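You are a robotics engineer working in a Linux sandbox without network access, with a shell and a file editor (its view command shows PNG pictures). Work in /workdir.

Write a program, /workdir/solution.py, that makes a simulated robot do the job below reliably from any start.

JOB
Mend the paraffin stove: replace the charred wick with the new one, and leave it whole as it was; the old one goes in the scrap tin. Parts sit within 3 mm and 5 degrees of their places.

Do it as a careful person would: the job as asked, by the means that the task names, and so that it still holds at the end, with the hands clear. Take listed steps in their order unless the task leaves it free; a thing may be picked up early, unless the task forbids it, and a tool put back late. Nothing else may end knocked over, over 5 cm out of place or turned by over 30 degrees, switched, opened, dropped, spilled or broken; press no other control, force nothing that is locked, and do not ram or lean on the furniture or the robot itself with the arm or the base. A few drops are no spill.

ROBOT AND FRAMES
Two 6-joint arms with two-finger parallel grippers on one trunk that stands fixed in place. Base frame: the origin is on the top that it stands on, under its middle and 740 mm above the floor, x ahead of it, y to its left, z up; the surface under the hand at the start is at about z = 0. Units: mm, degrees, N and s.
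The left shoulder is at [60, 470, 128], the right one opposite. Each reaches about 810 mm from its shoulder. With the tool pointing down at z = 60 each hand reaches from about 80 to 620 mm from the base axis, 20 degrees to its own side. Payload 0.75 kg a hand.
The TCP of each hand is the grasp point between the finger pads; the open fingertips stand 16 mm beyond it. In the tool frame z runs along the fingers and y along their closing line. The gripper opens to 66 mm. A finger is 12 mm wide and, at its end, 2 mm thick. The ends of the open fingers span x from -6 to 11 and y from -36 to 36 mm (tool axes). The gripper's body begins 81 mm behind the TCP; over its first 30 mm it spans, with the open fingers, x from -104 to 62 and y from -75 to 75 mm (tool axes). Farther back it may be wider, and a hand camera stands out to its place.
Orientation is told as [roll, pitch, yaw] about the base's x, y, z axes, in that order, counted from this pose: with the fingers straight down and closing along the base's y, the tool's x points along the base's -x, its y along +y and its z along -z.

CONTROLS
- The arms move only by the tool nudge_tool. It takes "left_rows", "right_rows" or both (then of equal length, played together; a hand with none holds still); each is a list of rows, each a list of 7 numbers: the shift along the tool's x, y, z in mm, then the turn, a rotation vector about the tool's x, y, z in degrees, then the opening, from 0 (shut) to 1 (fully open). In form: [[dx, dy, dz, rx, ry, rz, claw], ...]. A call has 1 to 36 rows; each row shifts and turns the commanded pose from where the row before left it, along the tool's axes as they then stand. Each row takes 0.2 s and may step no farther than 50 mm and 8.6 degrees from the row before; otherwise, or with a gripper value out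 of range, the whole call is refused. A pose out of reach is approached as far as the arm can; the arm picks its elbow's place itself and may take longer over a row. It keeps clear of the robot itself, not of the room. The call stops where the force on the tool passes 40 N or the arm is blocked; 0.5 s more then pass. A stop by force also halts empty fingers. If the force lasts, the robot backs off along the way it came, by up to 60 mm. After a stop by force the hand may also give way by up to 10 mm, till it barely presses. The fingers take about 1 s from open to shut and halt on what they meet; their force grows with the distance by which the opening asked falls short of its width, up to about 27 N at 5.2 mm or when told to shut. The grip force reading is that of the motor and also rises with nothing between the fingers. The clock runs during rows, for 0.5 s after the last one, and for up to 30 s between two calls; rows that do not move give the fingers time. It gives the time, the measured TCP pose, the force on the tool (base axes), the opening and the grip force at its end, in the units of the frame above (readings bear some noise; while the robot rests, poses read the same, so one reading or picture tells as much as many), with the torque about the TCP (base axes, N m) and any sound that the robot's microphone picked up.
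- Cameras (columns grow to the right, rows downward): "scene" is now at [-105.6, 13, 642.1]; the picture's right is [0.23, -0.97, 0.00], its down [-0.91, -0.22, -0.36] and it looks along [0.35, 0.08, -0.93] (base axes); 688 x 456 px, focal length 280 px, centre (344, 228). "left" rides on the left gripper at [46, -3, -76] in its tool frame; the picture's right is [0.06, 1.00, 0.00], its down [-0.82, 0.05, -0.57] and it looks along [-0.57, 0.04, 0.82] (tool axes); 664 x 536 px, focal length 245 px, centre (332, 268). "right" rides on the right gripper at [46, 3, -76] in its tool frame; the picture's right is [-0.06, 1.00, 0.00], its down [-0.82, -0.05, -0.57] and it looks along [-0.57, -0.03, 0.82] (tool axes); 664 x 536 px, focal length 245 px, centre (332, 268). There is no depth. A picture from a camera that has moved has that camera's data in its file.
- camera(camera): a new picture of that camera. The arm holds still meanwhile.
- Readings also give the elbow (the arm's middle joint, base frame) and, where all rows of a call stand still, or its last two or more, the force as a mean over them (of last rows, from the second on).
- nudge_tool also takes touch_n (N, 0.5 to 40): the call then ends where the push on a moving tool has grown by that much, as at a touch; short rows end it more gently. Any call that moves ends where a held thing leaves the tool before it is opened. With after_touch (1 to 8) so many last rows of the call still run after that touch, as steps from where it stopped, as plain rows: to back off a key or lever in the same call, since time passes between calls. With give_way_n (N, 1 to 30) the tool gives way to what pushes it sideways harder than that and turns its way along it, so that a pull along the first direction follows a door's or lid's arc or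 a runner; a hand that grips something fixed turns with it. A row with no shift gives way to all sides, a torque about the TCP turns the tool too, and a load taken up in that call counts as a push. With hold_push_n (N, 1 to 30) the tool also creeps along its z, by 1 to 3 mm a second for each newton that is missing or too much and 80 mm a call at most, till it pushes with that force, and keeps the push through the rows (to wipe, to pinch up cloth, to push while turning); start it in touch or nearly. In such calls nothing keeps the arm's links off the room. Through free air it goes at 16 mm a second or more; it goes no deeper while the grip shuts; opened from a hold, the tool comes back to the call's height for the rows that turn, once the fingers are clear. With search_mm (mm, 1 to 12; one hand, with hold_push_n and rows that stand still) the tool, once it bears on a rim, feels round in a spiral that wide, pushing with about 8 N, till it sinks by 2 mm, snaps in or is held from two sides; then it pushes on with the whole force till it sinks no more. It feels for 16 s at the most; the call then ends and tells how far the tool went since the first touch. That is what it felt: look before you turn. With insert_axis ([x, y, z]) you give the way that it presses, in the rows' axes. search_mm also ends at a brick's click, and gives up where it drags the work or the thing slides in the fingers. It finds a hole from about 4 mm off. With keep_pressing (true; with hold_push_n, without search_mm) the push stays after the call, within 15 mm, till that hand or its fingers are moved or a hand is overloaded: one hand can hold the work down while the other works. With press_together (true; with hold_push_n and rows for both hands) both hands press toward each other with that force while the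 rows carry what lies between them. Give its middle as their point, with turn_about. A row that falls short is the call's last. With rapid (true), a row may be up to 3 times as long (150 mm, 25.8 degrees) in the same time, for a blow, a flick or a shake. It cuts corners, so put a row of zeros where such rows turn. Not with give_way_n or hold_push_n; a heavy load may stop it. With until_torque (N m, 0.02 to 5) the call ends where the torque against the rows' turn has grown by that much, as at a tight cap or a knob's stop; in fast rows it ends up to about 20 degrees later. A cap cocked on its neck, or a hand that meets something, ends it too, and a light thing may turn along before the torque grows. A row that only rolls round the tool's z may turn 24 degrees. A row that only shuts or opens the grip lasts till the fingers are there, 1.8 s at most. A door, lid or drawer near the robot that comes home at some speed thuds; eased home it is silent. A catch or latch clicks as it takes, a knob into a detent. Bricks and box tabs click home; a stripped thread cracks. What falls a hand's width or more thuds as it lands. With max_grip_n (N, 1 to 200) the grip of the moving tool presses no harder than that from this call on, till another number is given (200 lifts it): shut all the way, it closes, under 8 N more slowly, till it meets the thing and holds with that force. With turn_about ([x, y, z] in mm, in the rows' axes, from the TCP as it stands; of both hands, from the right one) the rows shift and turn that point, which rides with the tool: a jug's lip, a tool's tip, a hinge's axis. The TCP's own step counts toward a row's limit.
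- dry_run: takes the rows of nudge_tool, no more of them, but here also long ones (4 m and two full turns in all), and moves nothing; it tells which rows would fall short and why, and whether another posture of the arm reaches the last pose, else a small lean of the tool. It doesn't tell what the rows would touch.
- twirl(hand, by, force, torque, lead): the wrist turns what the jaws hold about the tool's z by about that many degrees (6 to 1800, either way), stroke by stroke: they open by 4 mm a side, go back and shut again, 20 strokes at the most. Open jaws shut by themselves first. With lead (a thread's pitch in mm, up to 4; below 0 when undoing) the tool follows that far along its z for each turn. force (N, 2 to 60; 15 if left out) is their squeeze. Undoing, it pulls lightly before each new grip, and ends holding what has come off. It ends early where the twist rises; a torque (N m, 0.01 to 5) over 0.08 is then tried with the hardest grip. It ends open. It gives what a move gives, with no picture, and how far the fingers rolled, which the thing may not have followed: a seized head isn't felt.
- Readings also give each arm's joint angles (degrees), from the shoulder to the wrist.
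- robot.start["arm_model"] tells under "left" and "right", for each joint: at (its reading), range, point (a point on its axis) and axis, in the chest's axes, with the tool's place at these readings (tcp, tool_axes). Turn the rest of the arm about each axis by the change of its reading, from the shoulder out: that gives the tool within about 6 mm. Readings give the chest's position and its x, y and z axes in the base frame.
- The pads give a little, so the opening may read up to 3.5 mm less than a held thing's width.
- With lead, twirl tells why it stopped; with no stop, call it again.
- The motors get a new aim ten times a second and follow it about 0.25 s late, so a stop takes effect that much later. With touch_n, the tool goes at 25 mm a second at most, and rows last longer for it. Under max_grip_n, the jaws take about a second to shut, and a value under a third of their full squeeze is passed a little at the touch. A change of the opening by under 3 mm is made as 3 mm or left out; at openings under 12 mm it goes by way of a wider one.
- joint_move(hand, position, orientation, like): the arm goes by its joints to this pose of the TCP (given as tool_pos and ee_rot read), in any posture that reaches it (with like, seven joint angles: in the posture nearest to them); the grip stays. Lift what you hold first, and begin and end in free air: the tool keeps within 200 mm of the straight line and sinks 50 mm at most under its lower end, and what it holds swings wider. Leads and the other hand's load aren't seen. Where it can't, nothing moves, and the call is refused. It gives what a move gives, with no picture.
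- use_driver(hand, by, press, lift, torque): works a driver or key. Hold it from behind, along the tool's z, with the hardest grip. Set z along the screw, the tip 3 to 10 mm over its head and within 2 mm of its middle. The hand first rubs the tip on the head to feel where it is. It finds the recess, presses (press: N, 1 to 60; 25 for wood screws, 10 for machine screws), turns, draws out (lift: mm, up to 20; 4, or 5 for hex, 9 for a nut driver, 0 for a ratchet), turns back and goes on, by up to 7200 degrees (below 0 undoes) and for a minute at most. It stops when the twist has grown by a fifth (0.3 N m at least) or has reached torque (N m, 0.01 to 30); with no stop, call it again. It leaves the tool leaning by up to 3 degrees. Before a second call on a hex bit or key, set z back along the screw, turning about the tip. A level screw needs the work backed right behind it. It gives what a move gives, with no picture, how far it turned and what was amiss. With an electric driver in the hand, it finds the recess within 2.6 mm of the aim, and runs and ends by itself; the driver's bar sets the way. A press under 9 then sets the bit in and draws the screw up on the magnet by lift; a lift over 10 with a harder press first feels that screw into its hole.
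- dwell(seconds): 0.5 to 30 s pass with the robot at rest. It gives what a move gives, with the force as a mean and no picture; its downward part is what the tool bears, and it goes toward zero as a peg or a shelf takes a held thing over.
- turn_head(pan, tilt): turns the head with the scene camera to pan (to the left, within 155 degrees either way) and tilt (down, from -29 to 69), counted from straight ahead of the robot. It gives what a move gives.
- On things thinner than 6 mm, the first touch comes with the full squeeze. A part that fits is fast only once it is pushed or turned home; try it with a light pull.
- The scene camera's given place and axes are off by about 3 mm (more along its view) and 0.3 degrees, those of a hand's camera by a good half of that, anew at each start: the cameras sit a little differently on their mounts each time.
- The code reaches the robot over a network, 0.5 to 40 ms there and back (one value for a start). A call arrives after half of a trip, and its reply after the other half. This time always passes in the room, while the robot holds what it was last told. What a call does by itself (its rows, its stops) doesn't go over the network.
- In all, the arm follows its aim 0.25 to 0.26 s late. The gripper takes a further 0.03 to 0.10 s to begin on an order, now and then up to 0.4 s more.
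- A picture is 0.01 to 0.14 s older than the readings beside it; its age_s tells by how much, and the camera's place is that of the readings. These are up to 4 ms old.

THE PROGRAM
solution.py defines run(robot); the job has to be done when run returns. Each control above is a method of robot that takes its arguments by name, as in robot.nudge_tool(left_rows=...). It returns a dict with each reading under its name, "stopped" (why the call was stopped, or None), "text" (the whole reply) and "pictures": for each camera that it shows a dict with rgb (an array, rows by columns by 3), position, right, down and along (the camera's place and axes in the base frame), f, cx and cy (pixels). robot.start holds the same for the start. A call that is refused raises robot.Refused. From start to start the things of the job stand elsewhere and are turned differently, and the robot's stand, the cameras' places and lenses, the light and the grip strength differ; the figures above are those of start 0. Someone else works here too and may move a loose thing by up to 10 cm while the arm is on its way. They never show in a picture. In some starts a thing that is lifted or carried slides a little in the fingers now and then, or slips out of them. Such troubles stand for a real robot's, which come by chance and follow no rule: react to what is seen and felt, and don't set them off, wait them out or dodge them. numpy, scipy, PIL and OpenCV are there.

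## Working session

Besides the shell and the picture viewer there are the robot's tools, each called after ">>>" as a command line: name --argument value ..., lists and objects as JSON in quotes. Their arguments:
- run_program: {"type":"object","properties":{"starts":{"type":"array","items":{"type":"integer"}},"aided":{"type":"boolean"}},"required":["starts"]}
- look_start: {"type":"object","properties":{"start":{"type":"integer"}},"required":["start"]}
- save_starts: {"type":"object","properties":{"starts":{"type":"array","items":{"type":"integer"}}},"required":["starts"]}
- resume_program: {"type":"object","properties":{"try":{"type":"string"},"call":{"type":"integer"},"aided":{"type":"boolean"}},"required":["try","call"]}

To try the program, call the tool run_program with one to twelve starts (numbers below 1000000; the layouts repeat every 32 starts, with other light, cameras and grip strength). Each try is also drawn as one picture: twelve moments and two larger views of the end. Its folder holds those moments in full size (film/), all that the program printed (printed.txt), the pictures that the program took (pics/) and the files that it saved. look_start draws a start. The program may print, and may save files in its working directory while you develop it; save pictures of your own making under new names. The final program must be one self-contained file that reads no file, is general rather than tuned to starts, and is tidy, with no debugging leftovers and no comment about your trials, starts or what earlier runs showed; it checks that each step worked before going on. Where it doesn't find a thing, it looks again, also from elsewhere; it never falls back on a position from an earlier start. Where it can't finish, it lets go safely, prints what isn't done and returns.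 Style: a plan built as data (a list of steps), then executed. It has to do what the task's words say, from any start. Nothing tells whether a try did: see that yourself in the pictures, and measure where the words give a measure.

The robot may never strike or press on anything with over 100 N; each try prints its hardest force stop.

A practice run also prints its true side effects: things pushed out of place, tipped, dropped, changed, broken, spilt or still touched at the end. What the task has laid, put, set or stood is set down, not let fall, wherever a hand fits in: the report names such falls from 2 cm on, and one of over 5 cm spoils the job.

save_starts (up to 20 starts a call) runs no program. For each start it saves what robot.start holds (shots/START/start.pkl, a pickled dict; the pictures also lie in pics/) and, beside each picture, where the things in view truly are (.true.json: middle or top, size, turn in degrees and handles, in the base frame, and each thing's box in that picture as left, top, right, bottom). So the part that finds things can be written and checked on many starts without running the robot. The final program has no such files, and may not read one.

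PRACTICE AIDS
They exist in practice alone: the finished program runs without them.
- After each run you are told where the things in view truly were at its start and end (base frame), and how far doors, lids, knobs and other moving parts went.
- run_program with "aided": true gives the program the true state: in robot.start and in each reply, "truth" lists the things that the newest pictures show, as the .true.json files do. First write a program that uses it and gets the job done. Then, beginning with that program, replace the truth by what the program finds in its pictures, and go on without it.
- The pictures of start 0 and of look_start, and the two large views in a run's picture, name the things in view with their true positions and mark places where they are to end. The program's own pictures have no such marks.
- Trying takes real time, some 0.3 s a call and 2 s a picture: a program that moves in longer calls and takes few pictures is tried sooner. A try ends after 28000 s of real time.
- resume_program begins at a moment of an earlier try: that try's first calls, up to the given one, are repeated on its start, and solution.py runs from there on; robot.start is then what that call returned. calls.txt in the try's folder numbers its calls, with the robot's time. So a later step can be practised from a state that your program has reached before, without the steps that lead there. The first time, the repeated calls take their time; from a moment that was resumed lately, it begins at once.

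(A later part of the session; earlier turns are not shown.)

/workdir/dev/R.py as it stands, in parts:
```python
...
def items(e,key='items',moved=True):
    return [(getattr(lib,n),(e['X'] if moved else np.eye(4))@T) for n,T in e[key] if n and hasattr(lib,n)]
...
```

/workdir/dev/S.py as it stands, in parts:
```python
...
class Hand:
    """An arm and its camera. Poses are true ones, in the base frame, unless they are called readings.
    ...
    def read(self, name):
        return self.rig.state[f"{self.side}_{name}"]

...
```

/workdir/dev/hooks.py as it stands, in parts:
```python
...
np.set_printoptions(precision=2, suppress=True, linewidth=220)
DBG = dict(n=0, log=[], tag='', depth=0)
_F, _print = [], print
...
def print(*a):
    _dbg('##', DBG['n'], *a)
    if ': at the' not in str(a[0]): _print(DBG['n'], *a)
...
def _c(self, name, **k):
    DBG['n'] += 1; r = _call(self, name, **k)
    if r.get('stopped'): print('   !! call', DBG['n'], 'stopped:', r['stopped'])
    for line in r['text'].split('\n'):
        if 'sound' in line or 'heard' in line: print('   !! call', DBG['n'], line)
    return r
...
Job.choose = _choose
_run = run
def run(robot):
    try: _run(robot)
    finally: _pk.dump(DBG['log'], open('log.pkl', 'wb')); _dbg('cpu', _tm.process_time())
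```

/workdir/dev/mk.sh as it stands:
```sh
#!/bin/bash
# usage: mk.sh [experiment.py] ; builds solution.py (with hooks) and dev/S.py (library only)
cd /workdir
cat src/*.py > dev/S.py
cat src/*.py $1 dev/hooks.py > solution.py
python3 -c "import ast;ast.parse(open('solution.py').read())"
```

```bash
cd /workdir && cat src/b_vision.py; cat dev/R.py dev/ov.py
```

```text
# ---------------------------------------------------------------- shapes and their outlines

UNSEEN, SMOOTH, SHARP = -1, 0, 1


class Shape:
    """A body of revolution about z, with any flat-sided pieces.

    section: its (radius, height, kind) corners, anticlockwise. lines: straight edges as (start, end,
    normals of the two faces that meet there). blocks: convex pieces as half spaces; they hide things.
    fittings: (radius, height) of anything else that stands out from it and has to be kept clear of.
    """

    def __init__(self, section=(), lines=(), blocks=(), fittings=()):
        section = np.reshape(np.array(section, float), (-1, 3))
        self.corners, self.kinds = section[:, :2], section[:, 2]
        self.lines, self.blocks = lines, blocks
        outermost = np.vstack([self.corners, *fittings])
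        self.hull = half_spaces(np.vstack([outermost, outermost * [-1, 1]])) if len(section) else None
        extremes = np.vstack([self.corners, *([math.hypot(*line[0][:2]), line[0][2]] for line in lines)])
        self.radius, self.height = extremes.max(0)

    def bulk(self):
        """Balls of no size that fill the cylinder round the shape."""
        a = np.radians(np.arange(0, 360, 22.5))
        level = np.vstack([[0, 0], np.c_[np.cos(a), np.sin(a)], np.c_[np.cos(a), np.sin(a)][::2] / 2]) * self.radius
        heights = np.linspace(0, self.height, 2 + int(self.height / 40))
        return np.array([[x, y, z, 0] for z in heights for x, y in level])

    def distance(self, points):
        """How far each point is, at the least, from the shape's bulk."""
        gaps = [(points @ planes[:, :3].T + planes[:, 3]).max(1) for planes in self.blocks]
        if self.hull is not None:
            gaps.append((np.c_[np.hypot(*points.T[:2]), points[:, 2]] @ self.hull[:, :2].T + self.hull[:, 2]).max(1))
        return np.min(gaps, axis=0)

    def round_outline(self, eye, pitch):
        """Rows of (corner, next corner, share, angle, tangent), about `pitch` radians apart to the eye."""
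        corners, rows = self.corners, [np.zeros((0, 7))]
        sides = np.diff(corners, axis=0)
        normals = np.c_[sides[:, 1], -sides[:, 0]] / np.linalg.norm(sides, axis=1)[:, None]
        away, toward = math.hypot(eye[0], eye[1]), math.atan2(eye[1], eye[0])
        for i, (r, z) in enumerate(corners):
            if r <= 0 or self.kinds[i] == UNSEEN:
                continue
            distance = max(30.0, math.hypot(away - r / 2, eye[2] - z))
            count = int(np.clip(2 * math.pi * r / distance / pitch, 16, 200))
            a = (np.arange(count) + 0.5) * 2 * math.pi / count
            first, second = (n[0] * (away * np.cos(a) - r) + n[1] * (eye[2] - z) > 0
                             for n in normals[[i - 1, i % len(normals)]])
            a = a[first | second if self.kinds[i] == SHARP else first ^ second] + toward
            rows.append(np.c_[np.full((len(a), 2), i), 0 * a, a, -np.sin(a), np.cos(a), 0 * a])
        for i, ((r, z), side, n) in enumerate(zip(corners, sides, normals)):
            if n[0] < 0.05 or self.kinds[i] == self.kinds[i + 1] == UNSEEN:
                continue
            graze = (r - n[1] / n[0] * (eye[2] - z)) / max(away, 1e-6)
            if abs(graze) < 1:
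                for a in (toward - math.acos(graze), toward + math.acos(graze)):
                    out = np.array([math.cos(a), math.sin(a), 0])
                    along = side[0] * out + side[1] * UP
                    t = self.shares(r * out + z * UP - eye, along, pitch)
                    rows.append(np.c_[np.tile([i, i + 1], (len(t), 1)), t, np.tile([a, *along], (len(t), 1))])
        return np.vstack(rows)

    @staticmethod
    def shares(ray, along, pitch):
        ray = ray + along / 2
        seen = math.sqrt(max((along @ along) * (ray @ ray) - (along @ ray) ** 2, 0)) / (ray @ ray)
        count = int(np.clip(seen / pitch, 1, 200))
        return (np.arange(count) + 0.5) / count

    def outline(self, eye, pitch):
        """Points on the edges and silhouettes that face the eye, with their tangents."""
        rows = self.round_outline(eye, pitch)
        first, second = self.corners[rows[:, 0].astype(int)], self.corners[rows[:, 1].astype(int)]
        r, z = (first + (second - first) * rows[:, 2:3]).T
        points, tangents = [np.c_[r * np.cos(rows[:, 3]), r * np.sin(rows[:, 3]), z]], [rows[:, 4:]]
        for start, end, *normals in self.lines:
            if any((eye - start) @ n > 0 for n in normals):
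                t = self.shares(start - eye, end - start, pitch)
                points.append(start + t[:, None] * (end - start))
                tangents.append(np.tile(end - start, (len(t), 1)))
        return np.vstack(points), np.vstack(tangents)

    def hides(self, points, eye, skin=1.5):
        """Whether the shape lies between each point and the eye."""
        length = np.linalg.norm(eye - points, axis=1)[:, None]
        ray = (eye - points) / length
        r, z = self.corners[:-1].T
        dr, dz = np.diff(self.corners, axis=0).T
        dz = np.where(np.abs(dz) < 1e-3, 1e-3, dz)
        u0, u1 = (points[:, 2:] - z) / dz, ray[:, 2:] / dz
        r0, r1 = r + dr * u0, dr * u1
        a = (ray[:, :2] ** 2).sum(1)[:, None] - r1**2
        b = (points[:, :2] * ray[:, :2]).sum(1)[:, None] - r0 * r1
        square = b * b - a * ((points[:, :2] ** 2).sum(1)[:, None] - r0**2)
        hidden = np.zeros(len(points), bool)
        for sign in (-1, 1):
            t = (sign * np.sqrt(np.maximum(square, 0)) - b) / np.where(a == 0, 1e-12, a)
            hidden |= ((square > 0) & (t > skin) & (t < length) & (np.abs(u0 + u1 * t - 0.5) <= 0.5)).any(1)
        for planes in self.blocks:
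            slope = ray @ planes[:, :3].T
            t = -(points @ planes[:, :3].T + planes[:, 3]) / np.where(slope == 0, 1e-12, slope)
            enter = np.maximum(np.where(slope < 0, t, -np.inf).max(1), skin)
            hidden |= enter < np.minimum(np.where(slope >= 0, t, np.inf).min(1), length[:, 0])
        return hidden


def half_spaces(points):
    return np.unique(ConvexHull(points).equations.round(6), axis=0)


def plate(section, half_width, yaw):
    """Edges and half spaces of an upright plate with this anticlockwise (x, z) section."""
    R, lines = turn("z", yaw), []
    corners = np.array([[x, 0, z] for x, z in section], float) @ R.T
    sides = np.roll(corners, -1, axis=0) - corners
    across = R[:, 1] * half_width
    normals = np.cross(across, sides)
    for i, (corner, side) in enumerate(zip(corners, sides)):
        lines += [(corner + a, corner + side + a, normals[i], a) for a in (across, -across)]
        lines.append((corner - across, corner + across, normals[i], normals[i - 1]))
    return lines, half_spaces(np.vstack([corners + across, corners - across]))


# ---------------------------------------------------------------- matching outlines in a picture

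FINGER_EDGES = np.array([[16.1, 19.0, -22], [8.9, 0.37, 16.4], [-1.1, 0.08, 15.7], [-24.7, 6.6, -50]])
FINGER_HULLS = (np.vstack([FINGER_EDGES, [[9, 2, 16.4], [20, 4, -33], [20, 27, -33], [-25, 30, -58]]]),
                np.array([[x, y, z] for x, z in ((20, -33), (27, -45), (5, -75), (-30, -85)) for y in (5, 50)]))


SLANTS = 16


def hidden(points, items):
    """Which points of the camera's frame lie behind any of the (shape, pose) items."""
    behind = np.zeros(len(points), bool)
    for shape, T in items:
        back = inverse(T)
        behind[~behind] = shape.hides(carry(back, points[~behind]), back[:3, 3])
    return behind


def camera_pose(picture):
    axes = np.c_[picture["right"], picture["down"], picture["along"]]
    return pose(picture["position"], Rotation.from_matrix(axes).as_matrix())


class View:
    """A picture, prepared for finding edges. Its methods take points in the camera's frame."""

    def __init__(self, picture):
        self.focal, self.centre = picture["f"], np.array([picture["cx"], picture["cy"]]) - 0.5
        self.image = cv2.GaussianBlur(picture["rgb"].astype(np.float32), (0, 0), 0.8)
        level = np.sqrt(cv2.GaussianBlur(self.image.mean(2), (0, 0), 2.0) + 15)[..., None] / 10
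        self.slopes = [cv2.Sobel(self.image, -1, dx, 1 - dx, ksize=1) / (2 * level) for dx in (1, 0)]
        self.free = np.zeros(self.image.shape[:2], bool)
        self.free[3:-3, 3:-3] = True
        self.slants = {}

    def mask_fingers(self, mount, gap):
        mask = np.zeros(self.free.shape, np.uint8)
        for hull in FINGER_HULLS:
            for side in (-1, 1):
                pixels = self.project(carry(inverse(mount), (hull + [0, gap / 2, 0]) * [1, side, 1]))
                cv2.fillConvexPoly(mask, cv2.convexHull(pixels.round().astype(np.int32)), 1)
        self.free &= cv2.dilate(mask, np.ones((7, 7), np.uint8)) == 0

    def mask_balls(self, centres, radii):
        mask = np.zeros(self.free.shape, np.uint8)
        for centre, pixel, radius in zip(centres, self.project(centres).round().astype(int), radii):
            if centre[2] > radius:
                cv2.circle(mask, pixel.tolist(), int(self.focal * radius * np.linalg.norm(centre) / centre[2] ** 2), 1, -1)
        self.free &= mask == 0

    def project(self, points):
        return self.focal * points[..., :2] / np.maximum(points[..., 2:], 1.0) + self.centre

    def sample(self, layer, pixels):
        x, y = np.moveaxis(pixels, -1, 0).astype(np.float32)
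        return cv2.remap(layer, x, y, cv2.INTER_LINEAR, borderMode=cv2.BORDER_REFLECT)

    def cells(self, points):
        column, row = np.moveaxis(self.project(points).round().astype(int), -1, 0)
        return np.clip(row, 0, self.free.shape[0] - 1), np.clip(column, 0, self.free.shape[1] - 1)

    def shows(self, points):
        return (points[..., 2] > 15) & self.free[self.cells(points)]

    def outline(self, items, spacing):
        """Points on the outline of (shape, pose) items that these leave open, and its normals in the picture."""
        found = [[carry(T, p), t @ T[:3, :3].T] for shape, T in items
                 for p, t in [shape.outline(inverse(T)[:3, 3], spacing / self.focal)]]
        points, tangents = (np.vstack(column) for column in zip(*found))
        keep = ~hidden(points, items) & (points[:, 2] > 15)
        points, tangents = points[keep], tangents[keep]
        along = self.project(points + 1e-3 * tangents) - self.project(points)
        along /= np.maximum(np.linalg.norm(along, axis=1), 1e-12)[:, None]
        return points, np.c_[-along[:, 1], along[:, 0]]

    def marks(self, items, others=(), spacing=4.0):
        """The visible outline of the items: its points, their pixels and normals there."""
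        points, normals = self.outline(items, spacing)
        keep = self.shows(points) & ~hidden(points, others)
        return points[keep], self.project(points[keep]), normals[keep]

    def edges(self, pixels, normals, reach):
        """How far along each normal the nearest clear edge lies, and its weight from 0 to 1."""
        offsets = np.arange(-reach - 1, reach + 1.01, 0.5)
        along = np.c_[normals[:, 1], -normals[:, 0]]
        slope = sum(self.sample(layer, (pixels + k * along)[:, None] + offsets[:, None] * normals[:, None])
                    * normals[:, axis, None, None] for axis, layer in enumerate(self.slopes) for k in (-1.5, 0, 1.5))
        size = np.linalg.norm(slope, axis=2) / 3
        middle = size[:, 2:-2]
        merit = ((middle >= size[:, 1:-3]) & (middle > size[:, 3:-1])) * middle / (middle + 8)
        merit *= np.exp(-0.5 * (offsets[2:-2] / (0.6 * reach)) ** 2)
        best, row = merit.argmax(1) + 2, np.arange(len(size))
        before, peak, after = size[row, best - 2], size[row, best], size[row, best + 2]
        fraction = np.clip((before - after) / (2 * np.minimum(before - 2 * peak + after, -1e-6)), -0.5, 0.5)
        return offsets[best] + fraction, (merit.max(1) > 0) * peak**2 / (peak**2 + 9)

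    def edginess(self, points, normals, width):
        """For each row of points, how well edges of about the right slant lie within a width of them."""
        if width not in self.slants:
            (gx, gy), layers = self.slopes, []
            for a in np.arange(SLANTS) * math.pi / SLANTS:
                c, s = math.cos(a), math.sin(a)
                size = np.maximum(np.linalg.norm(c * gx + s * gy, axis=2) - np.linalg.norm(c * gy - s * gx, axis=2), 0)
                layer = cv2.dilate(size / (size + 4), np.ones((width | 1, width | 1)))
                layers.append(np.where(self.free, cv2.GaussianBlur(layer, (0, 0), 0.3 * width + 0.4), 0.3))
            self.slants[width] = np.array(layers, np.float32)
        slant = np.round(np.arctan2(normals[:, 1], normals[:, 0]) * SLANTS / math.pi).astype(int) % SLANTS
        return self.slants[width][(slant, *self.cells(points))].mean(-1)

    def leverage(self, points, normals):
        """How many pixels each point moves along its normal for a twist in the camera's frame."""
        depth = points[:, 2:]
        g = self.focal * np.c_[normals / depth, -(normals * points[:, :2]).sum(1)[:, None] / depth**2]
        return np.c_[np.cross(points, g), g]

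    def slid(self, items, others, covariance, count=4):
        """Likely motions of the items within their covariance, by sliding the outline over the picture."""
        points, pixels, normals = self.marks(items, others, spacing=7.0)
        if len(points) < 10:
            return []
        J = self.leverage(np.tile(points.mean(0), (2, 1)), np.eye(2))
        scatter = J @ covariance @ J.T
        reach = min(3 * math.sqrt(scatter.diagonal().max()), 60)
        if reach < 4:
            return []
        gain = covariance @ J.T @ np.linalg.inv(scatter)
        steps = np.arange(-reach, reach + 0.1, 1.5)
        twists = np.stack(np.meshgrid(steps, steps), -1).reshape(-1, 2) @ gain.T
        moved = points + np.cross(twists[:, None, :3], points) + twists[:, None, 3:]
        merit = self.edginess(moved, normals, 1).reshape(len(steps), -1)
        peaks = np.flatnonzero(merit >= cv2.dilate(merit, np.ones((3, 3))))
        return [twist(twists[i]) for i in peaks[np.argsort(-merit.flat[peaks])][:count]]

    def scattered(self, items, others, covariance, middle, count=6):
        """The likeliest of many random motions round a middle one."""
        points, _, normals = self.marks([(shape, middle @ T) for shape, T in items], others, spacing=7.0)
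        if len(points) < 10:
            return []
        twists = np.random.default_rng(0).multivariate_normal(np.zeros(6), covariance, 6000, method="eigh")
        moved = points + np.cross(twists[:, None, :3], points) + twists[:, None, 3:]
        return [twist(twists[i]) @ middle for i in np.argsort(-self.edginess(moved, normals, 3))[:count]]

    def match(self, items, covariance, others=()):
        """The rigid motion of the items, within a covariance, that lays their outline on the edges."""
        covariance = covariance + spread(0.01, 0.01)
        stiffness = np.linalg.inv(covariance)

        def best_of(motions, *rivals):
            return max([*rivals, *(self.refine(items, others, m, stiffness) for m in motions)], key=lambda m: m.merit)

        best = best_of([np.eye(4), *self.slid(items, others, covariance)])
        for share in (1.5, 0.5, 0.2):
            if best.score < 0.7:
                middle = best.motion if share < 1 else np.eye(4)
                best = best_of(self.scattered(items, others, share * covariance, middle), best)
        return best

    def sweep(self, items, camera, middle, reach, yaws=(0,), grain=2, others=(), count=10):
        """Places, the best first, within reach of a middle, where the items stand on the table.

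        The items' poses are counted from their foot. Gives (match, the foot's pose) pairs.
        """
        back, peaks = inverse(camera), []
        pitch = grain * np.linalg.norm(camera[:3, 3] - [*middle[:2], 0]) / self.focal
        shifts = pitch * flat_grid(7.5, 1)
        for cell in flat_grid(np.ceil(np.divide(reach, 16 * pitch) - 0.5), 1) * 16 * pitch + [*middle[:2], 0]:
            for yaw in yaws:
                points, normals = self.outline([(s, back @ upright(cell, yaw) @ T) for s, T in items], 2.0 * grain)
                if len(points) >= 10:
                    merit = self.edginess(points + (shifts @ back[:3, :3].T)[:, None], normals, grain + 1)
                    peaks.append((merit.max(), upright(cell + shifts[merit.argmax()], yaw)))
        found = []
        for _, foot in sorted(peaks, key=lambda peak: -peak[0])[:count]:
            by_foot = into_camera(camera, foot[:3, 3])
            looseness = spread((0.3, 0.3, 5), (3 * pitch, 3 * pitch, 2))
            match = self.refine([(s, back @ foot @ T) for s, T in items], others, np.eye(4),
                                np.linalg.inv(by_foot @ looseness @ by_foot.T))
            foot = camera @ match.motion @ back @ foot
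            found.append((match, upright([*foot[:2, 3], 0], heading(foot))))
        return sorted(found, key=lambda pair: -pair[0].merit)

    def refine(self, items, others, motion, stiffness):
        for reach in (7, 5, 4, 3, 2, 2):
            points, normals = self.outline([(shape, motion @ T) for shape, T in items], 4.0)
            seen = self.shows(points) & ~hidden(points, others)
            if seen.sum() < 10:
                return Match(motion, np.linalg.inv(stiffness))
            points, normals = points[seen], normals[seen]
            pixels = self.project(points)
            offsets, clear = self.edges(pixels, normals, reach)
            J, step, so_far = self.leverage(points, normals), np.zeros(6), untwist(motion)
            for _ in range(5):
                weights = clear / (1 + ((offsets - J @ step) / (0.25 * reach)) ** 2) ** 2 / max(1.0, 0.3 * reach) ** 2
                information = J.T @ (J * weights[:, None]) + stiffness
                step = np.linalg.solve(information, J.T @ (weights * offsets) - stiffness @ so_far)
            motion = twist(step) @ motion
        score = float(np.mean(clear * np.exp(-0.5 * ((offsets - J @ step) / 0.7) ** 2)))
        surprise = untwist(motion) @ stiffness @ untwist(motion)
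        return Match(motion, np.linalg.inv(information), score, seen.mean(), surprise)


@dataclass
class Match:
    motion: np.ndarray
    covariance: np.ndarray
    score: float = 0.0  # the share of the visible outline that lies on an edge
    seen: float = 0.0  # the share of the outline that is visible
    surprise: float = 0.0

    @property
    def merit(self):
        return self.score * min(1.0, 0.5 + self.seen) - 0.003 * self.surprise

"""dev tools on the current API: logs, overlays, bundle adjustment"""
import sys,glob,json,pickle,cv2,numpy as np
sys.path.insert(0,'/workdir/dev')
import S as lib
from S import *
import scipy.sparse as sp
np.set_printoptions(precision=2,suppress=True,linewidth=200)
def rundir(n): return glob.glob(f'/workdir/runs/{n:03d}_*')[0]
def loadpic(b):
    j=json.load(open(b+'.json')); j['rgb']=cv2.imread(b+'.png')[:,:,::-1].copy(); return j
def loadlog(n):
    d=rundir(n); log=pickle.load(open(d+'/log.pkl','rb'))
    fs=sorted(glob.glob(d+'/pics/*.png')); sums=[]
    for f in fs: sums.append(float(cv2.GaussianBlur(cv2.imread(f).astype(np.float32),(0,0),.8).sum(dtype=np.float64)))
    sums=np.array(sums)
    for e in log: e['file']=fs[int(np.argmin(abs(sums-e['sum'])))][:-4]
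    return log
def view(e):
    p=loadpic(e['file']); v=View(p); v.rgb=p['rgb']; v.name=e['file'].split('/')[-1]
    v.free=np.unpackbits(e['free'])[:v.free.size].reshape(v.free.shape).astype(bool); return v
def items(e,key='items',moved=True):
    return [(getattr(lib,n),(e['X'] if moved else np.eye(4))@T) for n,T in e[key] if n and hasattr(lib,n)]
def overlay(v,its,others=(),k=2,box=None,gamma=.7,pad=25,rot=True,its2=None,label=None):
    P,uv,nn=v.marks(its,others,3.)
    if box is None:
        box=(int(max(0,uv[:,0].min()-pad)),int(max(0,uv[:,1].min()-pad)),int(min(v.free.shape[1],uv[:,0].max()+pad)),int(min(v.free.shape[0],uv[:,1].max()+pad))) if len(uv) else (0,0,*v.free.shape[::-1])
    x0,y0,x1,y1=box
    im=(255*(v.rgb[y0:y1,x0:x1,::-1]/255.)**gamma).astype(np.uint8); im=cv2.resize(im,None,fx=k,fy=k,interpolation=cv2.INTER_CUBIC)
    for pts,c in ((v.marks(its2,others,3.)[1] if its2 else [],(255,255,0)),(uv,(0,0,255))):
        for u in pts:
            x,y=((u-[x0,y0]+.5)*k-.5).round().astype(int)
            if 0<=y<im.shape[0] and 0<=x<im.shape[1]: im[y:y+(k>2)+1,x:x+(k>2)+1]=c
    if rot and 'scene' not in v.name: im=cv2.rotate(im,cv2.ROTATE_180)
    cv2.putText(im,label or v.name,(3,14),0,.5,(0,255,255),1); return im
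def tile(ims,cols,out='/workdir/pics/a.png'):
    rows=[]
    for i in range(0,len(ims),cols):
        H=max(x.shape[0] for x in ims[i:i+cols]); rows.append(np.hstack([cv2.copyMakeBorder(x,0,H-x.shape[0],0,2,0) for x in ims[i:i+cols]]))
    W=max(r.shape[1] for r in rows); cv2.imwrite(out,np.vstack([cv2.copyMakeBorder(r,0,2,0,W-r.shape[1],0) for r in rows]))
def tagged(v,its,others):
    out=[]
    for m,(s,T) in enumerate(its):
        eye=inverse(T)[:3,3]; rows=s.round_outline(eye,3/v.focal); p,t=s.outline(eye,3/v.focal)
        tag=np.full((len(p),5),-1.); tag[:,0]=m; tag[:len(rows),1:]=rows[:,:4]; out.append((carry(T,p),t@T[:3,:3].T,tag))
    P,Tn,tag=(np.vstack(c) for c in zip(*out)); keep=v.shows(P)
    for s,T in [*its,*others]: keep[keep]=~s.hides(carry(inverse(T),P[keep]),inverse(T)[:3,3])
    P,Tn,tag=P[keep],Tn[keep],tag[keep]; uv=v.project(P); al=v.project(P+1e-3*Tn)-uv; al/=np.maximum(np.linalg.norm(al,axis=1),1e-12)[:,None]
    return P,uv,np.c_[-al[:,1],al[:,0]],tag
def ba(obs,sig,reaches=(5,4,3,3,2,2,2,2),ties=()):
    """obs: dicts(view, items, cov, others). sig: {shape: Kx2}. ties: (shape,i,shape,j,axis)"""
    off={};n=6*len(obs); v0={}
    for s in sig: s.corners=s.corners.copy(); off[s]=n; n+=s.corners.size; v0[s]=s.corners.copy()
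    for o in obs: o.setdefault('X',np.eye(4))
    for rc in reaches:
        data=[];tg=[]
        for k,o in enumerate(obs):
            its=cur(o); v=o['view']; P,uv,nn,tags=tagged(v,its,o.get('others',()))
            if len(P)<5: continue
            d,w=v.edges(uv,nn,rc); Jp=v.leverage(P,nn); g=Jp[:,3:]
            J=np.zeros((len(P),n)); J[:,6*k:6*k+6]=Jp; r=np.arange(len(P))
            for m,(s,T) in enumerate(its):
                if s not in off: continue
                sel=(tags[:,0]==m)&(tags[:,1]>=0); t=tags[sel]; gb=g[sel]@T[:3,:3]
                gr=gb[:,0]*np.cos(t[:,4])+gb[:,1]*np.sin(t[:,4]); gz=gb[:,2]
                for col,ww in ((1,1-t[:,3]),(2,t[:,3])):
                    i=off[s]+2*t[:,col].astype(int); np.add.at(J,(r[sel],i),gr*ww); np.add.at(J,(r[sel],i+1),gz*ww)
            data.append((sp.csr_matrix(J),d,w)); tg+=[(id(its[int(a)][0]),int(b),int(c)) for a,b,c in tags[:,:3]]
        J=sp.vstack([x[0] for x in data]); d=np.concatenate([x[1] for x in data]); w0=np.concatenate([x[2] for x in data])
        W=np.zeros((n,n)); x0=np.zeros(n)
        for k,o in enumerate(obs): W[6*k:6*k+6,6*k:6*k+6]=np.linalg.inv(o['cov']+spread(.005,.005)); x0[6*k:6*k+6]=untwist(o['X'])
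        for s in sig:
            i=np.arange(s.corners.size)+off[s]; W[i,i]=1/np.ravel(sig[s])**2; x0[i]=(s.corners-v0[s]).ravel()
        for s,i,s2,j,ax in ties:
            e=np.zeros(n); e[off[s]+2*i+ax]=1; e[off[s2]+2*j+ax]=-1; W+=1e4*np.outer(e,e)
        x=np.zeros(n)
        for _ in range(6):
            w=w0/(1+((d-J@x)/(.3*rc))**2)**2/max(.8,.3*rc)**2
            H=(J.T@sp.diags(w)@J).toarray()+W; x=np.linalg.solve(H,J.T@(w*d)-W@x0)
        for k,o in enumerate(obs): o['X']=twist(x[6*k:6*k+6])@o['X']
        for s in sig: s.corners+=x[off[s]:off[s]+s.corners.size].reshape(-1,2)
    sd=np.sqrt(np.diag(np.linalg.inv(H))); sc=w0*np.exp(-.5*((d-J@x)/.7)**2); print('score',sc.mean()); tg=np.array(tg)
    for s in sig:
        e=sd[off[s]:off[s]+s.corners.size].reshape(-1,2); mine=tg[:,0]==id(s)
        def q(i,j):
            m=mine&(tg[:,1]==i)&(tg[:,2]==j); return f'{sc[m].mean():.2f}/{m.sum()}' if m.any() else '-'
        print('  '.join(f'({a:.2f}~{c:.1f},{b:.2f}~{d_:.1f},{k:.0f})[{q(i,i)} {q(i,i+1)}]' for i,((a,b),(c,d_),k) in enumerate(zip(s.corners,e,s.kinds))))
def cur(o): return [(s,o['X']@T) for s,T in o['items']]
def sigma(s,v=2.): return np.where(s.kinds[:,None]>=0,v,.01)*np.ones((1,2))
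"""usage: ov.py run cols k m1 m2 ... : overlays of logged matches (cyan prior, red result)"""
from R import *
log=loadlog(int(sys.argv[1])); ims=[]; k=float(sys.argv[3])
for a in sys.argv[4:]:
    full=a.endswith('f'); e=log[int(a.rstrip('f'))]; v=view(e)
    im=overlay(v,items(e),items(e,'others',False),k=int(max(k,1)),box=(0,0,*v.free.shape[::-1]) if full else None,its2=items(e,moved=False),label=f"m{a} {v.name} {e['score']:.2f}")
    ims.append(im)
tile(ims,int(sys.argv[2]))
```

```bash
cd /workdir && grep -n -A70 "drum->table" runs/012_start2/debug.txt | head -120 | cut -c1-220; ls runs/012_start2 runs/012_start2/film; head -30 runs/012_start2/calls.txt | cut -c1-250
```

```text
40:== 56 drum->table left cost 3.6 lean 35 az 4 -6 from [170.  98.  72.] goal [540. 130.   0.] yaw 30
41-   56-57 l travel  pad [135.6  81.8 279.4] lag [-1.4 -0.6  0.3] F [-1.  7. -5.] gap 43.0
42-        m16 (58, 'left') TAN+CHA+COL+INN+OUT+SPR+DRU sc 0.90 seen 0.59 sur 1.1 rot 0.1 d [-1.99 -0.57 -0.77]
43-   58-63 l settle  pad [138.2  82.6 259.3] lag [0. 0. 0.] F [ 2. -8.  4.] gap 43.0
44-        m17 (64, 'left') TAN+CHA+COL+INN+OUT+SPR+DRU sc 0.89 seen 0.54 sur 0.2 rot 0.1 d [-0.24  0.19  0.4 ]
45-   64-68 l creep True pad [138.8  82.7 232.7] lag [1.5 2.8 1.1] F [-1. -2.  3.] gap 43.0
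46-        m18 (69, 'left') TAN+CHA+COL+INN+OUT+SPR+DRU sc 0.84 seen 0.48 sur 0.7 rot 0.1 d [ 0.76  0.37 -0.1 ]
47-   71-72 l set_gap  pad [138.1  82.3 233.8] lag [0.6 0.3 0. ] F [ 0. -2.  0.] gap 23.8
48-   72-91 l slide True pad [137.6  83.5 394.3] lag [ 0.1  1.4 -0.6] F [ -2.   8. -12.] gap 23.8 load [170.3  99.3 232.7] tilt [-0.3  0. ] yaw -0
49-        m19 (92, 'left') DRU sc 0.86 seen 0.54 sur 1.5 rot 0.6 d [2.44 0.63 1.18]
50-   91-92 l sight_load  pad [137.5  83.7 394.5] lag [ 0.1  1.4 -0.6] F [ -2.   8. -12.] gap 23.8 load [173.2  99.  233. ] tilt [-0.6  0.1] yaw -1
51-   92-93 l travel  pad [520.4 100.9 188.4] lag [ 1.5  1.8 -3.4] F [-10.   7.  -5.] gap 23.8 load [539.7 131.7  26.3] tilt [0.6 0. ] yaw 30
52-        m20 (94, 'left') DRU sc 0.79 seen 0.53 sur 0.0 rot 0.1 d [0.1  0.07 0.11]
53-   93-94 l sight_load  pad [520.4 101.  188.5] lag [ 1.5  1.8 -3.4] F [-10.   7.  -5.] gap 23.8 load [539.9 131.8  26.5] tilt [0.5 0.1] yaw 30
54-        m21 (95, 'scene') TAN+OUT+COL sc 0.73 seen 1.00 sur 0.8 rot 0.1 d [-0.06 -1.28 -2.36]
55-        m22 (95, 'scene') LEA sc 0.84 seen 0.54 sur 1.4 rot 0.9 d [ 0.83 -2.17 -2.61]
56-        m23 (95, 'scene') TIN sc 0.66 seen 1.00 sur 0.0 rot 0.1 d [ 0.07 -0.08 -0.14]
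57-        m24 (95, 'scene') WIC sc 0.73 seen 1.00 sur 0.0 rot 0.0 d [ 0.13 -0.18 -0.55]
58-        m25 (95, 'scene') SUP sc 0.76 seen 1.00 sur 1.8 rot 0.1 d [ 3.33 -3.23 -0.17]
59-   95-97 l settle  pad [515.2 100.2 173.3] lag [0. 0. 0.] F [11. -9. -2.] gap 23.8 load [538.7 130.5  11.7] tilt [-0.8  0.1] yaw 30
60-   97-98 l creep False pad [517.8  99.  179.2] lag [ 0.7 -0.2  9.9] F [-7.  6. -7.] gap 23.8 load [543.2 128.1  17.7] tilt [-1.5  0.6] yaw 30
61-## 98 drum: it doesn't come to rest where it should
62-   98-99 l relax  pad [517.2  98.1 178.9] lag [-0.6 -0.8 -0.3] F [ 4. -2. -6.] gap 23.8 load [542.2 126.7  17.2] tilt [-1.3  0.8] yaw 30
63-        m26 (101, 'scene') TAN+OUT+COL sc 0.71 seen 1.00 sur 0.8 rot 0.1 d [-0.11 -1.26 -2.28]
64-        m27 (101, 'scene') LEA sc 0.83 seen 0.53 sur 1.4 rot 0.9 d [ 0.97 -2.19 -2.64]
65-        m28 (101, 'scene') TIN sc 0.66 seen 1.00 sur 0.0 rot 0.1 d [ 0.02 -0.11 -0.19]
66-        m29 (101, 'scene') WIC sc 0.75 seen 1.00 sur 0.0 rot 0.0 d [ 0.23 -0.17 -0.58]
67-        m30 (101, 'scene') SUP sc 0.76 seen 1.00 sur 1.8 rot 0.1 d [ 3.28 -3.25 -0.32]
68:== 101 drum->table left cost 3.4 lean 35 az 5 -4 from [170.  98.  72.] goal [540. 130.   0.] yaw 30
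69-   101-102 l travel  pad [519.5 101.4 199.2] lag [0.4 2.3 7.4] F [-8.  6. -8.] gap 23.8 load [543.4 131.6  37.7] tilt [-1.   0.2] yaw 30
70-        m31 (103, 'left') DRU sc 0.78 seen 0.53 sur 0.0 rot 0.1 d [0.15 0.09 0.14]
71-   102-103 l sight_load  pad [519.5 101.4 199.2] lag [0.4 2.3 7.4] F [-8.  6. -8.] gap 23.8 load [543.6 131.6  37.7] tilt [-1.1  0.2] yaw 30
72-        m32 (104, 'scene') TAN+OUT+COL sc 0.71 seen 1.00 sur 0.7 rot 0.1 d [-0.12 -1.29 -2.2 ]
73-        m33 (104, 'scene') LEA sc 0.82 seen 0.54 sur 1.3 rot 0.9 d [ 0.76 -2.2  -2.4 ]
74-        m34 (104, 'scene') TIN sc 0.66 seen 1.00 sur 0.0 rot 0.1 d [ 0.09 -0.07 -0.11]
75-        m35 (104, 'scene') WIC sc 0.73 seen 1.00 sur 0.0 rot 0.0 d [ 0.23 -0.26 -0.57]
76-        m36 (104, 'scene') SUP sc 0.76 seen 1.00 sur 1.8 rot 0.0 d [ 3.37 -3.25 -0.21]
77-   104-107 l settle  pad [516.2 101.9 174.1] lag [0. 0. 0.] F [12. -9. -3.] gap 23.8 load [539.9 130.7  12.2] tilt [-1.   0.8] yaw 30
78-   107-110 l creep False pad [513.4  98.6 174. ] lag [-4.8 -1.4  9.1] F [-6.  5. -4.] gap 23.8 load [536.8 127.3  12.1] tilt [-0.8  0.8] yaw 30
79-## 110 drum: it doesn't come to rest where it should
80-   110-111 l relax  pad [512.5  98.4 173.7] lag [-0.8 -0.2 -0.3] F [ 8. -6. -3.] gap 23.8 load [535.6 127.1  11.7] tilt [-0.7  0.8] yaw 30
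81-   112-113 l travel  pad [248.8 424.6 348.1] lag [-4.4  5.5  8.2] F [ 2. -1. -9.] gap 23.8 load [259.9 460.6 186.4] tilt [-2.7  0.4] yaw 59
82-        m37 (114, 'scene') TAN+OUT+COL sc 0.72 seen 1.00 sur 0.8 rot 0.1 d [-0.12 -1.27 -2.35]
83-        m38 (114, 'scene') LEA sc 0.88 seen 0.80 sur 1.6 rot 0.7 d [ 0.66 -1.98 -3.36]
84-        m39 (114, 'scene') TIN sc 0.66 seen 1.00 sur 0.0 rot 0.1 d [-0.16 -0.2  -0.34]
85-        m40 (114, 'scene') WIC sc 0.75 seen 1.00 sur 0.0 rot 0.0 d [ 0.12 -0.18 -0.54]
86-        m41 (114, 'scene') SUP sc 0.77 seen 1.00 sur 1.8 rot 0.1 d [ 3.28 -3.25 -0.37]
87:== 114 drum->table left cost 3.4 lean 35 az 5 -4 from [170.  98.  72.] goal [540. 130.   0.] yaw 30
88-   114-115 l travel  pad [516.9  97.  191.5] lag [-1.9 -2.2 -0.2] F [ 4. -4.  2.] gap 23.8 load [536.8 128.3  29.7] tilt [ 0.5 -0.2] yaw 30
89-        m42 (116, 'left') DRU sc 0.80 seen 0.54 sur 0.0 rot 0.2 d [0.34 0.28 0.55]
90-   115-116 l sight_load  pad [516.9  97.  191.5] lag [-1.9 -2.2 -0.2] F [ 4. -4.  2.] gap 23.8 load [537.5 128.2  29.7] tilt [ 0.2 -0.2] yaw 30
91-        m43 (117, 'scene') TAN+OUT+COL sc 0.72 seen 1.00 sur 0.8 rot 0.2 d [-0.13 -1.25 -2.05]
92-        m44 (117, 'scene') LEA sc 0.83 seen 0.55 sur 1.4 rot 0.9 d [ 0.86 -2.18 -2.62]
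93-        m45 (117, 'scene') TIN sc 0.66 seen 1.00 sur 0.0 rot 0.1 d [ 0.07 -0.09 -0.16]
94-        m46 (117, 'scene') WIC sc 0.74 seen 1.00 sur 0.0 rot 0.0 d [ 0.19 -0.22 -0.57]
95-        m47 (117, 'scene') SUP sc 0.74 seen 1.00 sur 1.8 rot 0.1 d [ 3.38 -3.26 -0.27]
96-   117-120 l settle  pad [516.2 103.7 178.4] lag [0. 0. 0.] F [ 14. -11.  -2.] gap 23.8 load [541.  131.6  16.6] tilt [-1.3  1.1] yaw 30
97-   120-122 l creep False pad [513.5 100.2 178.7] lag [-3.5 -1.   8.3] F [ 0.  0. -2.] gap 23.8 load [538.7 128.   16.9] tilt [-1.5  1.1] yaw 30
98-## 122 drum: it doesn't come to rest where it should
99-   122-123 l relax  pad [513.5 100.5 178.4] lag [-0.   0.3 -0.3] F [11. -8. -4.] gap 23.8 load [538.6 128.7  16.6] tilt [-1.4  1. ] yaw 30
100-   124-125 l travel  pad [249.3 426.7 345.5] lag [-4.   7.7  5.5] F [ 0.  2. -9.] gap 23.8 load [263.  461.7 183.7] tilt [-3.6  0.8] yaw 59
101-        m48 (126, 'scene') TAN+OUT+COL sc 0.72 seen 1.00 sur 0.7 rot 0.1 d [-0.21 -1.29 -2.21]
102-        m49 (126, 'scene') LEA sc 0.87 seen 0.80 sur 1.6 rot 0.7 d [ 0.66 -2.02 -3.33]
103-        m50 (126, 'scene') TIN sc 0.67 seen 1.00 sur 0.0 rot 0.1 d [-0.1  -0.15 -0.24]
104-        m51 (126, 'scene') WIC sc 0.76 seen 1.00 sur 0.0 rot 0.0 d [ 0.08 -0.17 -0.52]
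105-        m52 (126, 'scene') SUP sc 0.76 seen 1.00 sur 1.7 rot 0.1 d [ 3.3  -3.19 -0.32]
106:== 126 drum->table left cost 3.4 lean 35 az 6 -4 from [170.  98.  72.] goal [540. 130.   0.] yaw 30
107-   126-127 l travel  pad [517.5  96.2 192.4] lag [-1.3 -3.   0.6] F [ 2. -1.  2.] gap 23.8 load [537.7 127.6  30.6] tilt [ 0.3 -0.2] yaw 30
108-        m53 (128, 'left') DRU sc 0.79 seen 0.54 sur 0.0 rot 0.2 d [0.25 0.27 0.57]
109-   127-128 l sight_load  pad [517.5  96.2 192.4] lag [-1.3 -3.   0.6] F [ 2. -1.  2.] gap 23.8 load [538.4 127.4  30.7] tilt [ 0.1 -0.2] yaw 30
110-        m54 (129, 'scene') TAN+OUT+COL sc 0.72 seen 1.00 sur 0.8 rot 0.2 d [-0.12 -1.28 -2.16]
111-        m55 (129, 'scene') LEA sc 0.83 seen 0.55 sur 1.4 rot 0.9 d [ 0.83 -2.15 -2.63]
112-        m56 (129, 'scene') TIN sc 0.66 seen 1.00 sur 0.0 rot 0.1 d [ 0.08 -0.07 -0.13]
113-        m57 (129, 'scene') WIC sc 0.74 seen 1.00 sur 0.0 rot 0.0 d [ 0.2  -0.21 -0.56]
114-        m58 (129, 'scene') SUP sc 0.76 seen 1.00 sur 1.8 rot 0.0 d [ 3.35 -3.24 -0.32]
115-   129-133 l settle  pad [516.  101.1 179.8] lag [0. 0. 0.] F [ 2. -2. -8.] gap 23.8 load [541.1 129.4  18.1] tilt [-1.4  0.9] yaw 30
116-   133-135 l creep False pad [516.6 102.7 180.2] lag [-0.3  2.5  8.5] F [-4.  3. -6.] gap 23.8 load [541.2 130.8  18.4] tilt [-1.2  0.9] yaw 30
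117-## 135 drum: it doesn't come to rest where it should
118-   135-136 l relax  pad [516.4 103.1 181.6] lag [-0.2  0.4  1.4] F [ 13. -10.  -2.] gap 23.8 load [541.  130.9  19.8] tilt [-1.2  1.1] yaw 30
119-   137-138 l travel  pad [247.9 425.3 347.3] lag [-5.5  6.3  7.3] F [ 1. -0. -9.] gap 23.8 load [263.7 459.2 185.5] tilt [-4.3  1.1] yaw 59
120-        m59 (139, 'scene') TAN+OUT+COL sc 0.71 seen 1.00 sur 0.7 rot 0.1 d [-0.19 -1.25 -2.21]
121-        m60 (139, 'scene') LEA sc 0.87 seen 0.80 sur 1.6 rot 0.7 d [ 0.66 -2.01 -3.34]
122-        m61 (139, 'scene') TIN sc 0.67 seen 1.00 sur 0.0 rot 0.1 d [-0.09 -0.18 -0.27]
123-        m62 (139, 'scene') WIC sc 0.76 seen 1.00 sur 0.0 rot 0.0 d [ 0.06 -0.18 -0.5 ]
124-        m63 (139, 'scene') SUP sc 0.77 seen 1.00 sur 1.8 rot 0.0 d [ 3.32 -3.23 -0.33]
125:== 139 drum->table left cost 3.4 lean 35 az 6 -4 from [170.  98.  72.] goal [540. 130.   0.] yaw 30
126-   139-140 l travel  pad [517.   98.9 185.3] lag [-1.7 -0.3 -6.5] F [ 4. -3.  2.] gap 23.8 load [536.4 130.6  23.4] tilt [ 0.6 -0.3] yaw 30
127-        m64 (141, 'left') DRU sc 0.81 seen 0.53 sur 0.0 rot 0.2 d [0.35 0.28 0.39]
128-   140-141 l sight_load  pad [517.   98.9 185.3] lag [-1.7 -0.3 -6.5] F [ 4. -3.  2.] gap 23.8 load [537.  130.6  23.5] tilt [ 0.4 -0.3] yaw 30
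129-        m65 (142, 'scene') TAN+OUT+COL sc 0.72 seen 1.00 sur 0.8 rot 0.2 d [-0.06 -1.23 -2.29]
130-        m66 (142, 'scene') LEA sc 0.84 seen 0.54 sur 1.4 rot 0.9 d [ 0.87 -2.18 -2.59]
131-        m67 (142, 'scene') TIN sc 0.66 seen 1.00 sur 0.0 rot 0.1 d [ 0.08 -0.06 -0.1 ]
132-        m68 (142, 'scene') WIC sc 0.75 seen 1.00 sur 0.0 rot 0.0 d [ 0.24 -0.23 -0.58]
133-        m69 (142, 'scene') SUP sc 0.75 seen 1.00 sur 1.8 rot 0.1 d [ 3.29 -3.25 -0.25]
134-   142-145 l settle  pad [517.5 103.7 178.4] lag [0. 0. 0.] F [ 2. -2. -8.] gap 23.8 load [541.3 132.1  16.5] tilt [-1.   0.9] yaw 30
135-   145-147 l creep False pad [514.8  99.1 178.9] lag [-3.2 -1.8  8.6] F [-3.  4. -5.] gap 23.8 load [539.6 126.8  17.1] tilt [-1.3  1.1] yaw 30
136-## 147 drum: it doesn't come to rest where it should
137-   147-148 l relax  pad [515.4  99.7 178.8] lag [ 0.6  0.6 -0.1] F [ 14. -11.  -1.] gap 23.8 load [540.2 128.1  17.1] tilt [-1.3  0.9] yaw 30
138-   149-150 l travel  pad [246.4 425.2 348.8] lag [-6.9  6.2  8.8] F [ 1. -1. -8.] gap 23.8 load [261.  460.8 187.3] tilt [-3.9  0.6] yaw 59
139-        m70 (151, 'scene') TAN+OUT+COL sc 0.72 seen 1.00 sur 0.7 rot 0.1 d [-0.2  -1.25 -2.14]
140-        m71 (151, 'scene') LEA sc 0.87 seen 0.79 sur 1.6 rot 0.7 d [ 0.68 -2.01 -3.36]
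141-        m72 (151, 'scene') TIN sc 0.67 seen 1.00 sur 0.0 rot 0.1 d [-0.05 -0.07 -0.15]
142-        m73 (151, 'scene') WIC sc 0.75 seen 1.00 sur 0.0 rot 0.0 d [ 0.13 -0.19 -0.54]
143-        m74 (151, 'scene') SUP sc 0.76 seen 1.00 sur 1.7 rot 0.1 d [ 3.23 -3.26 -0.25]
144:== 151 drum->table left cost 3.4 lean 34 az 6 -4 from [170.  98.  72.] goal [540. 130.   0.] yaw 30
145-   151-152 l travel  pad [517.4  97.  179.7] lag [ -1.3  -2.2 -12. ] F [ 8. -5.  1.] gap 23.6 load [536.4 130.   18.1] tilt [ 0.8 -0.8] yaw 30
146-        m75 (153, 'left') DRU sc 0.81 seen 0.53 sur 0.0 rot 0.2 d [0.3  0.31 0.35]
147-   152-153 l sight_load  pad [517.4  97.  179.7] lag [ -1.3  -2.2 -12. ] F [ 8. -5.  1.] gap 23.6 load [536.9 129.9  18.2] tilt [ 0.6 -0.7] yaw 30
148-        m76 (154, 'scene') TAN+OUT+COL sc 0.71 seen 1.00 sur 0.8 rot 0.1 d [-0.11 -1.28 -2.28]
149-        m77 (154, 'scene') LEA sc 0.85 seen 0.57 sur 1.5 rot 0.9 d [ 0.93 -2.13 -2.89]
150-        m78 (154, 'scene') TIN sc 0.67 seen 1.00 sur 0.0 rot 0.0 d [ 0.06 -0.13 -0.18]
151-        m79 (154, 'scene') WIC sc 0.73 seen 1.00 sur 0.0 rot 0.0 d [ 0.22 -0.24 -0.58]
152-        m80 (154, 'scene') SUP sc 0.75 seen 1.00 sur 1.8 rot 0.1 d [ 3.38 -3.18 -0.31]
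153-   154-159 l settle  pad [517.  104.3 177.1] lag [0. 0. 0.] F [-1.  0. -8.] gap 23.6 load [539.8 132.6  15.2] tilt [-0.7  1. ] yaw 30
154-   159-161 l creep False pad [515.6  99.4 180.5] lag [-3.  -2.3 10.7] F [-9.  7. -6.] gap 23.6 load [540.4 127.4  18.8] tilt [-1.3  1. ] yaw 30
155-## 161 drum: it doesn't come to rest where it should
156-   161-162 l relax  pad [515.6  99.9 181.4] lag [-0.   0.4  0.9] F [ 3. -2. -5.] gap 23.6 load [540.2 128.2  19.7] tilt [-1.3  0.9] yaw 30
157-   163-164 l travel  pad [248.1 425.  347.1] lag [-5.3  6.   7.1] F [ 1. -1. -4.] gap 23.6 load [264.5 460.4 185.8] tilt [-4.6  0.7] yaw 59
158-        m81 (165, 'scene') TAN+OUT+COL sc 0.73 seen 1.00 sur 0.8 rot 0.1 d [-0.16 -1.26 -2.33]
159-        m82 (165, 'scene') LEA sc 0.87 seen 0.80 sur 1.5 rot 0.7 d [ 0.7  -2.03 -3.29]
runs/012_start2:
calls.txt
debug.txt
film
film.png
log.pkl
pics
printed.txt
solution.py

runs/012_start2/film:
00_0s.png
01_32s.png
02_70s.png
03_87s.png
04_113s.png
05_140s.png
06_164s.png
07_193s.png
08_223s.png
09_252s.png
10_282s.png
11_299s.png
1 2.6 s turn_head
2 2.6 s camera
3 17.6 s nudge_tool
4 21.2 s nudge_tool
5 21.2 s camera
6 24.4 s nudge_tool
7 24.4 s camera
8 26.1 s nudge_tool
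9 27.4 s nudge_tool
10 28.7 s nudge_tool
11 31.7 s nudge_tool
12 35.9 s nudge_tool
13 36.0 s camera
14 42.4 s nudge_tool
15 42.4 s camera
16 44.4 s nudge_tool
17 45.9 s nudge_tool
18 47.4 s nudge_tool
19 59.2 s nudge_tool
20 59.2 s camera
21 61.4 s nudge_tool
22 62.1 s nudge_tool
23 62.1 s camera
24 64.1 s nudge_tool
25 64.8 s nudge_tool
26 65.5 s nudge_tool
27 66.3 s nudge_tool
28 66.3 s camera
29 68.1 s nudge_tool
30 69.0 s nudge_tool
```

```bash
cd /workdir && python3 - <<'E'
s=open('dev/hooks.py').read()
s=s.replace("DBG = dict(n=0, log=[], tag='', depth=0)","DBG = dict(n=0, log=[], tag='', depth=0, calls=[])")
s=s.replace("""    if r.get('stopped'): print(""","""    DBG['calls'].append(dict(n=DBG['n'], name=name, args=k, held=[h.held and h.held.name for h in HANDS], slack=[h.slack.copy() for h in HANDS], r={a: b for a, b in r.items() if a not in ('pictures', 'text', 'truth')}))
    if r.get('stopped'): print(""")
s=s.replace("_run = run\n","HANDS = []\n_hi = Hand.__init__\ndef _init(s, *a):\n    _hi(s, *a); HANDS.append(s)\nHand.__init__ = _init\n_run = run\n")
s=s.replace("    try: _run(robot)\n    finally: ","    DBG['calls'].append(dict(n=0, name='start', args={}, held=[None, None], slack=None, r={a: b for a, b in robot.start.items() if a not in ('pictures', 'text', 'truth')}))\n    try: _run(robot)\n    finally: _pk.dump(DBG['calls'], open('calls.pkl', 'wb')); ")
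open('dev/hooks.py','w').write(s)
E
bash dev/mk.sh dev/x0.py; tail -12 dev/hooks.py
```

```text
    return m
Job.choose = _choose
HANDS = []
_hi = Hand.__init__
def _init(s, *a):
    _hi(s, *a); HANDS.append(s)
Hand.__init__ = _init
_run = run
def run(robot):
    DBG['calls'].append(dict(n=0, name='start', args={}, held=[None, None], slack=None, r={a: b for a, b in robot.start.items() if a not in ('pictures', 'text', 'truth')}))
    try: _run(robot)
    finally: _pk.dump(DBG['calls'], open('calls.pkl', 'wb')); _pk.dump(DBG['log'], open('log.pkl', 'wb')); _dbg('cpu', _tm.process_time())
```

>>> run_program --starts '[2,4,30]'

```text
start 2: the program ran to its end; ended at 927 s after 740 calls; force stops 0; side effects: none; picture: runs/013_start2/film.png
truly, at the start (base frame, mm): new wick middle [2.0, 251.0, 26.0], turned 83.0 degrees; flame spreader middle [170.0, 100.0, 204.0], turned -90.0 degrees; stove drum middle [170.0, 100.0, 158.0], turned -90.0 degrees; pan support middle [170.0, 100.0, 249.0], turned -90.0 degrees; stove scrap top [70.0, -158.0, 4.0], turned -98.0 degrees; leaflet middle [452.0, 446.0, 133.0], turned -71.0 degrees
truly, at the end (base frame, mm): wick collar middle [170.0, 101.0, 100.0], turned -90.0 degrees; inner flame tube middle [170.0, 100.0, 156.0], turned -91.0 degrees; outer flame tube middle [170.0, 99.0, 145.0], turned -90.0 degrees; flame spreader middle [170.0, 100.0, 204.0], turned -90.0 degrees; stove drum middle [541.0, 134.0, 86.0], turned -60.0 degrees; pan support middle [401.0, -62.0, 17.0], turned -90.0 degrees; charred wick middle [71.0, -159.0, 30.0], turned -53.0 degrees; leaflet middle [452.0, 446.0, 133.0], turned -71.0 degrees
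96 drum: it doesn't come to rest where it should
242 collar: the fingers are held up on their way down
664 drum: the fingers are held up on their way down
679 drum: the fingers are held up on their way down
693 drum: the fingers are held up on their way down
706 drum: the fingers are held up on their way down
720 drum: the fingers are held up on their way down
734 drum: the fingers are held up on their way down
740 stopped: the drum doesn't get to the stove
740 not done: drum to the stove; pan support to the stove

start 4: the program ran to its end; ended at 971 s after 799 calls; force stops 0; side effects: none; picture: runs/013_start4/film.png
truly, at the start (base frame, mm): new wick middle [163.0, 335.0, 26.0], turned -128.0 degrees; flame spreader middle [170.0, 100.0, 204.0], turned -90.0 degrees; stove drum middle [170.0, 100.0, 158.0], turned -90.0 degrees; pan support middle [170.0, 100.0, 249.0], turned -90.0 degrees; stove scrap top [161.0, -265.0, 4.0], turned -73.0 degrees; leaflet middle [451.0, 387.0, 133.0], turned -72.0 degrees; scrap tin middle [161.0, -265.0, 15.0], turned -73.0 degrees
truly, at the end (base frame, mm): flame spreader middle [170.0, 99.0, 204.0], turned -90.0 degrees; stove drum middle [170.0, 99.0, 158.0], turned -89.0 degrees; pan support middle [171.0, 100.0, 249.0], turned -90.0 degrees; charred wick middle [161.0, -265.0, 30.0], turned -59.0 degrees; stove scrap top [162.0, -263.0, 4.0], turned -73.0 degrees; leaflet middle [451.0, 387.0, 133.0], turned -72.0 degrees; scrap tin middle [162.0, -263.0, 15.0], turned -73.0 degrees
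91 drum: it doesn't come to rest where it should

start 30: the program ran to its end; ended at 1148 s after 939 calls; force stops 0; side effects: none; picture: runs/013_start30/film.png
truly, at the start (base frame, mm): new wick middle [2.0, 312.0, 26.0], turned -117.0 degrees; flame spreader middle [170.0, 100.0, 204.0], turned -90.0 degrees; stove drum middle [170.0, 100.0, 158.0], turned -90.0 degrees; pan support middle [170.0, 100.0, 249.0], turned -90.0 degrees; stove scrap top [76.0, -218.0, 4.0], turned -64.0 degrees; leaflet middle [411.0, 462.0, 133.0], turned -108.0 degrees; paraffin stove middle [170.0, 91.0, 58.0], turned -90.0 degrees
truly, at the end (base frame, mm): flame spreader middle [170.0, 95.0, 204.0], turned -90.0 degrees; stove drum middle [172.0, 95.0, 158.0], turned -90.0 degrees; pan support middle [172.0, 96.0, 249.0], turned -90.0 degrees; charred wick middle [73.0, -217.0, 30.0], turned -76.0 degrees; stove scrap top [76.0, -218.0, 4.0], turned -64.0 degrees; leaflet middle [411.0, 462.0, 133.0], turned -108.0 degrees; scrap tin middle [76.0, -218.0, 15.0], turned -64.0 degrees
97 drum: it doesn't come to rest where it should
215 inner flame tube: the fingers are held up on their way down
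363 new wick: the fingers are held up on their way down
742 drum: the fingers are held up on their way down
758 drum: the fingers are held up on their way down
```

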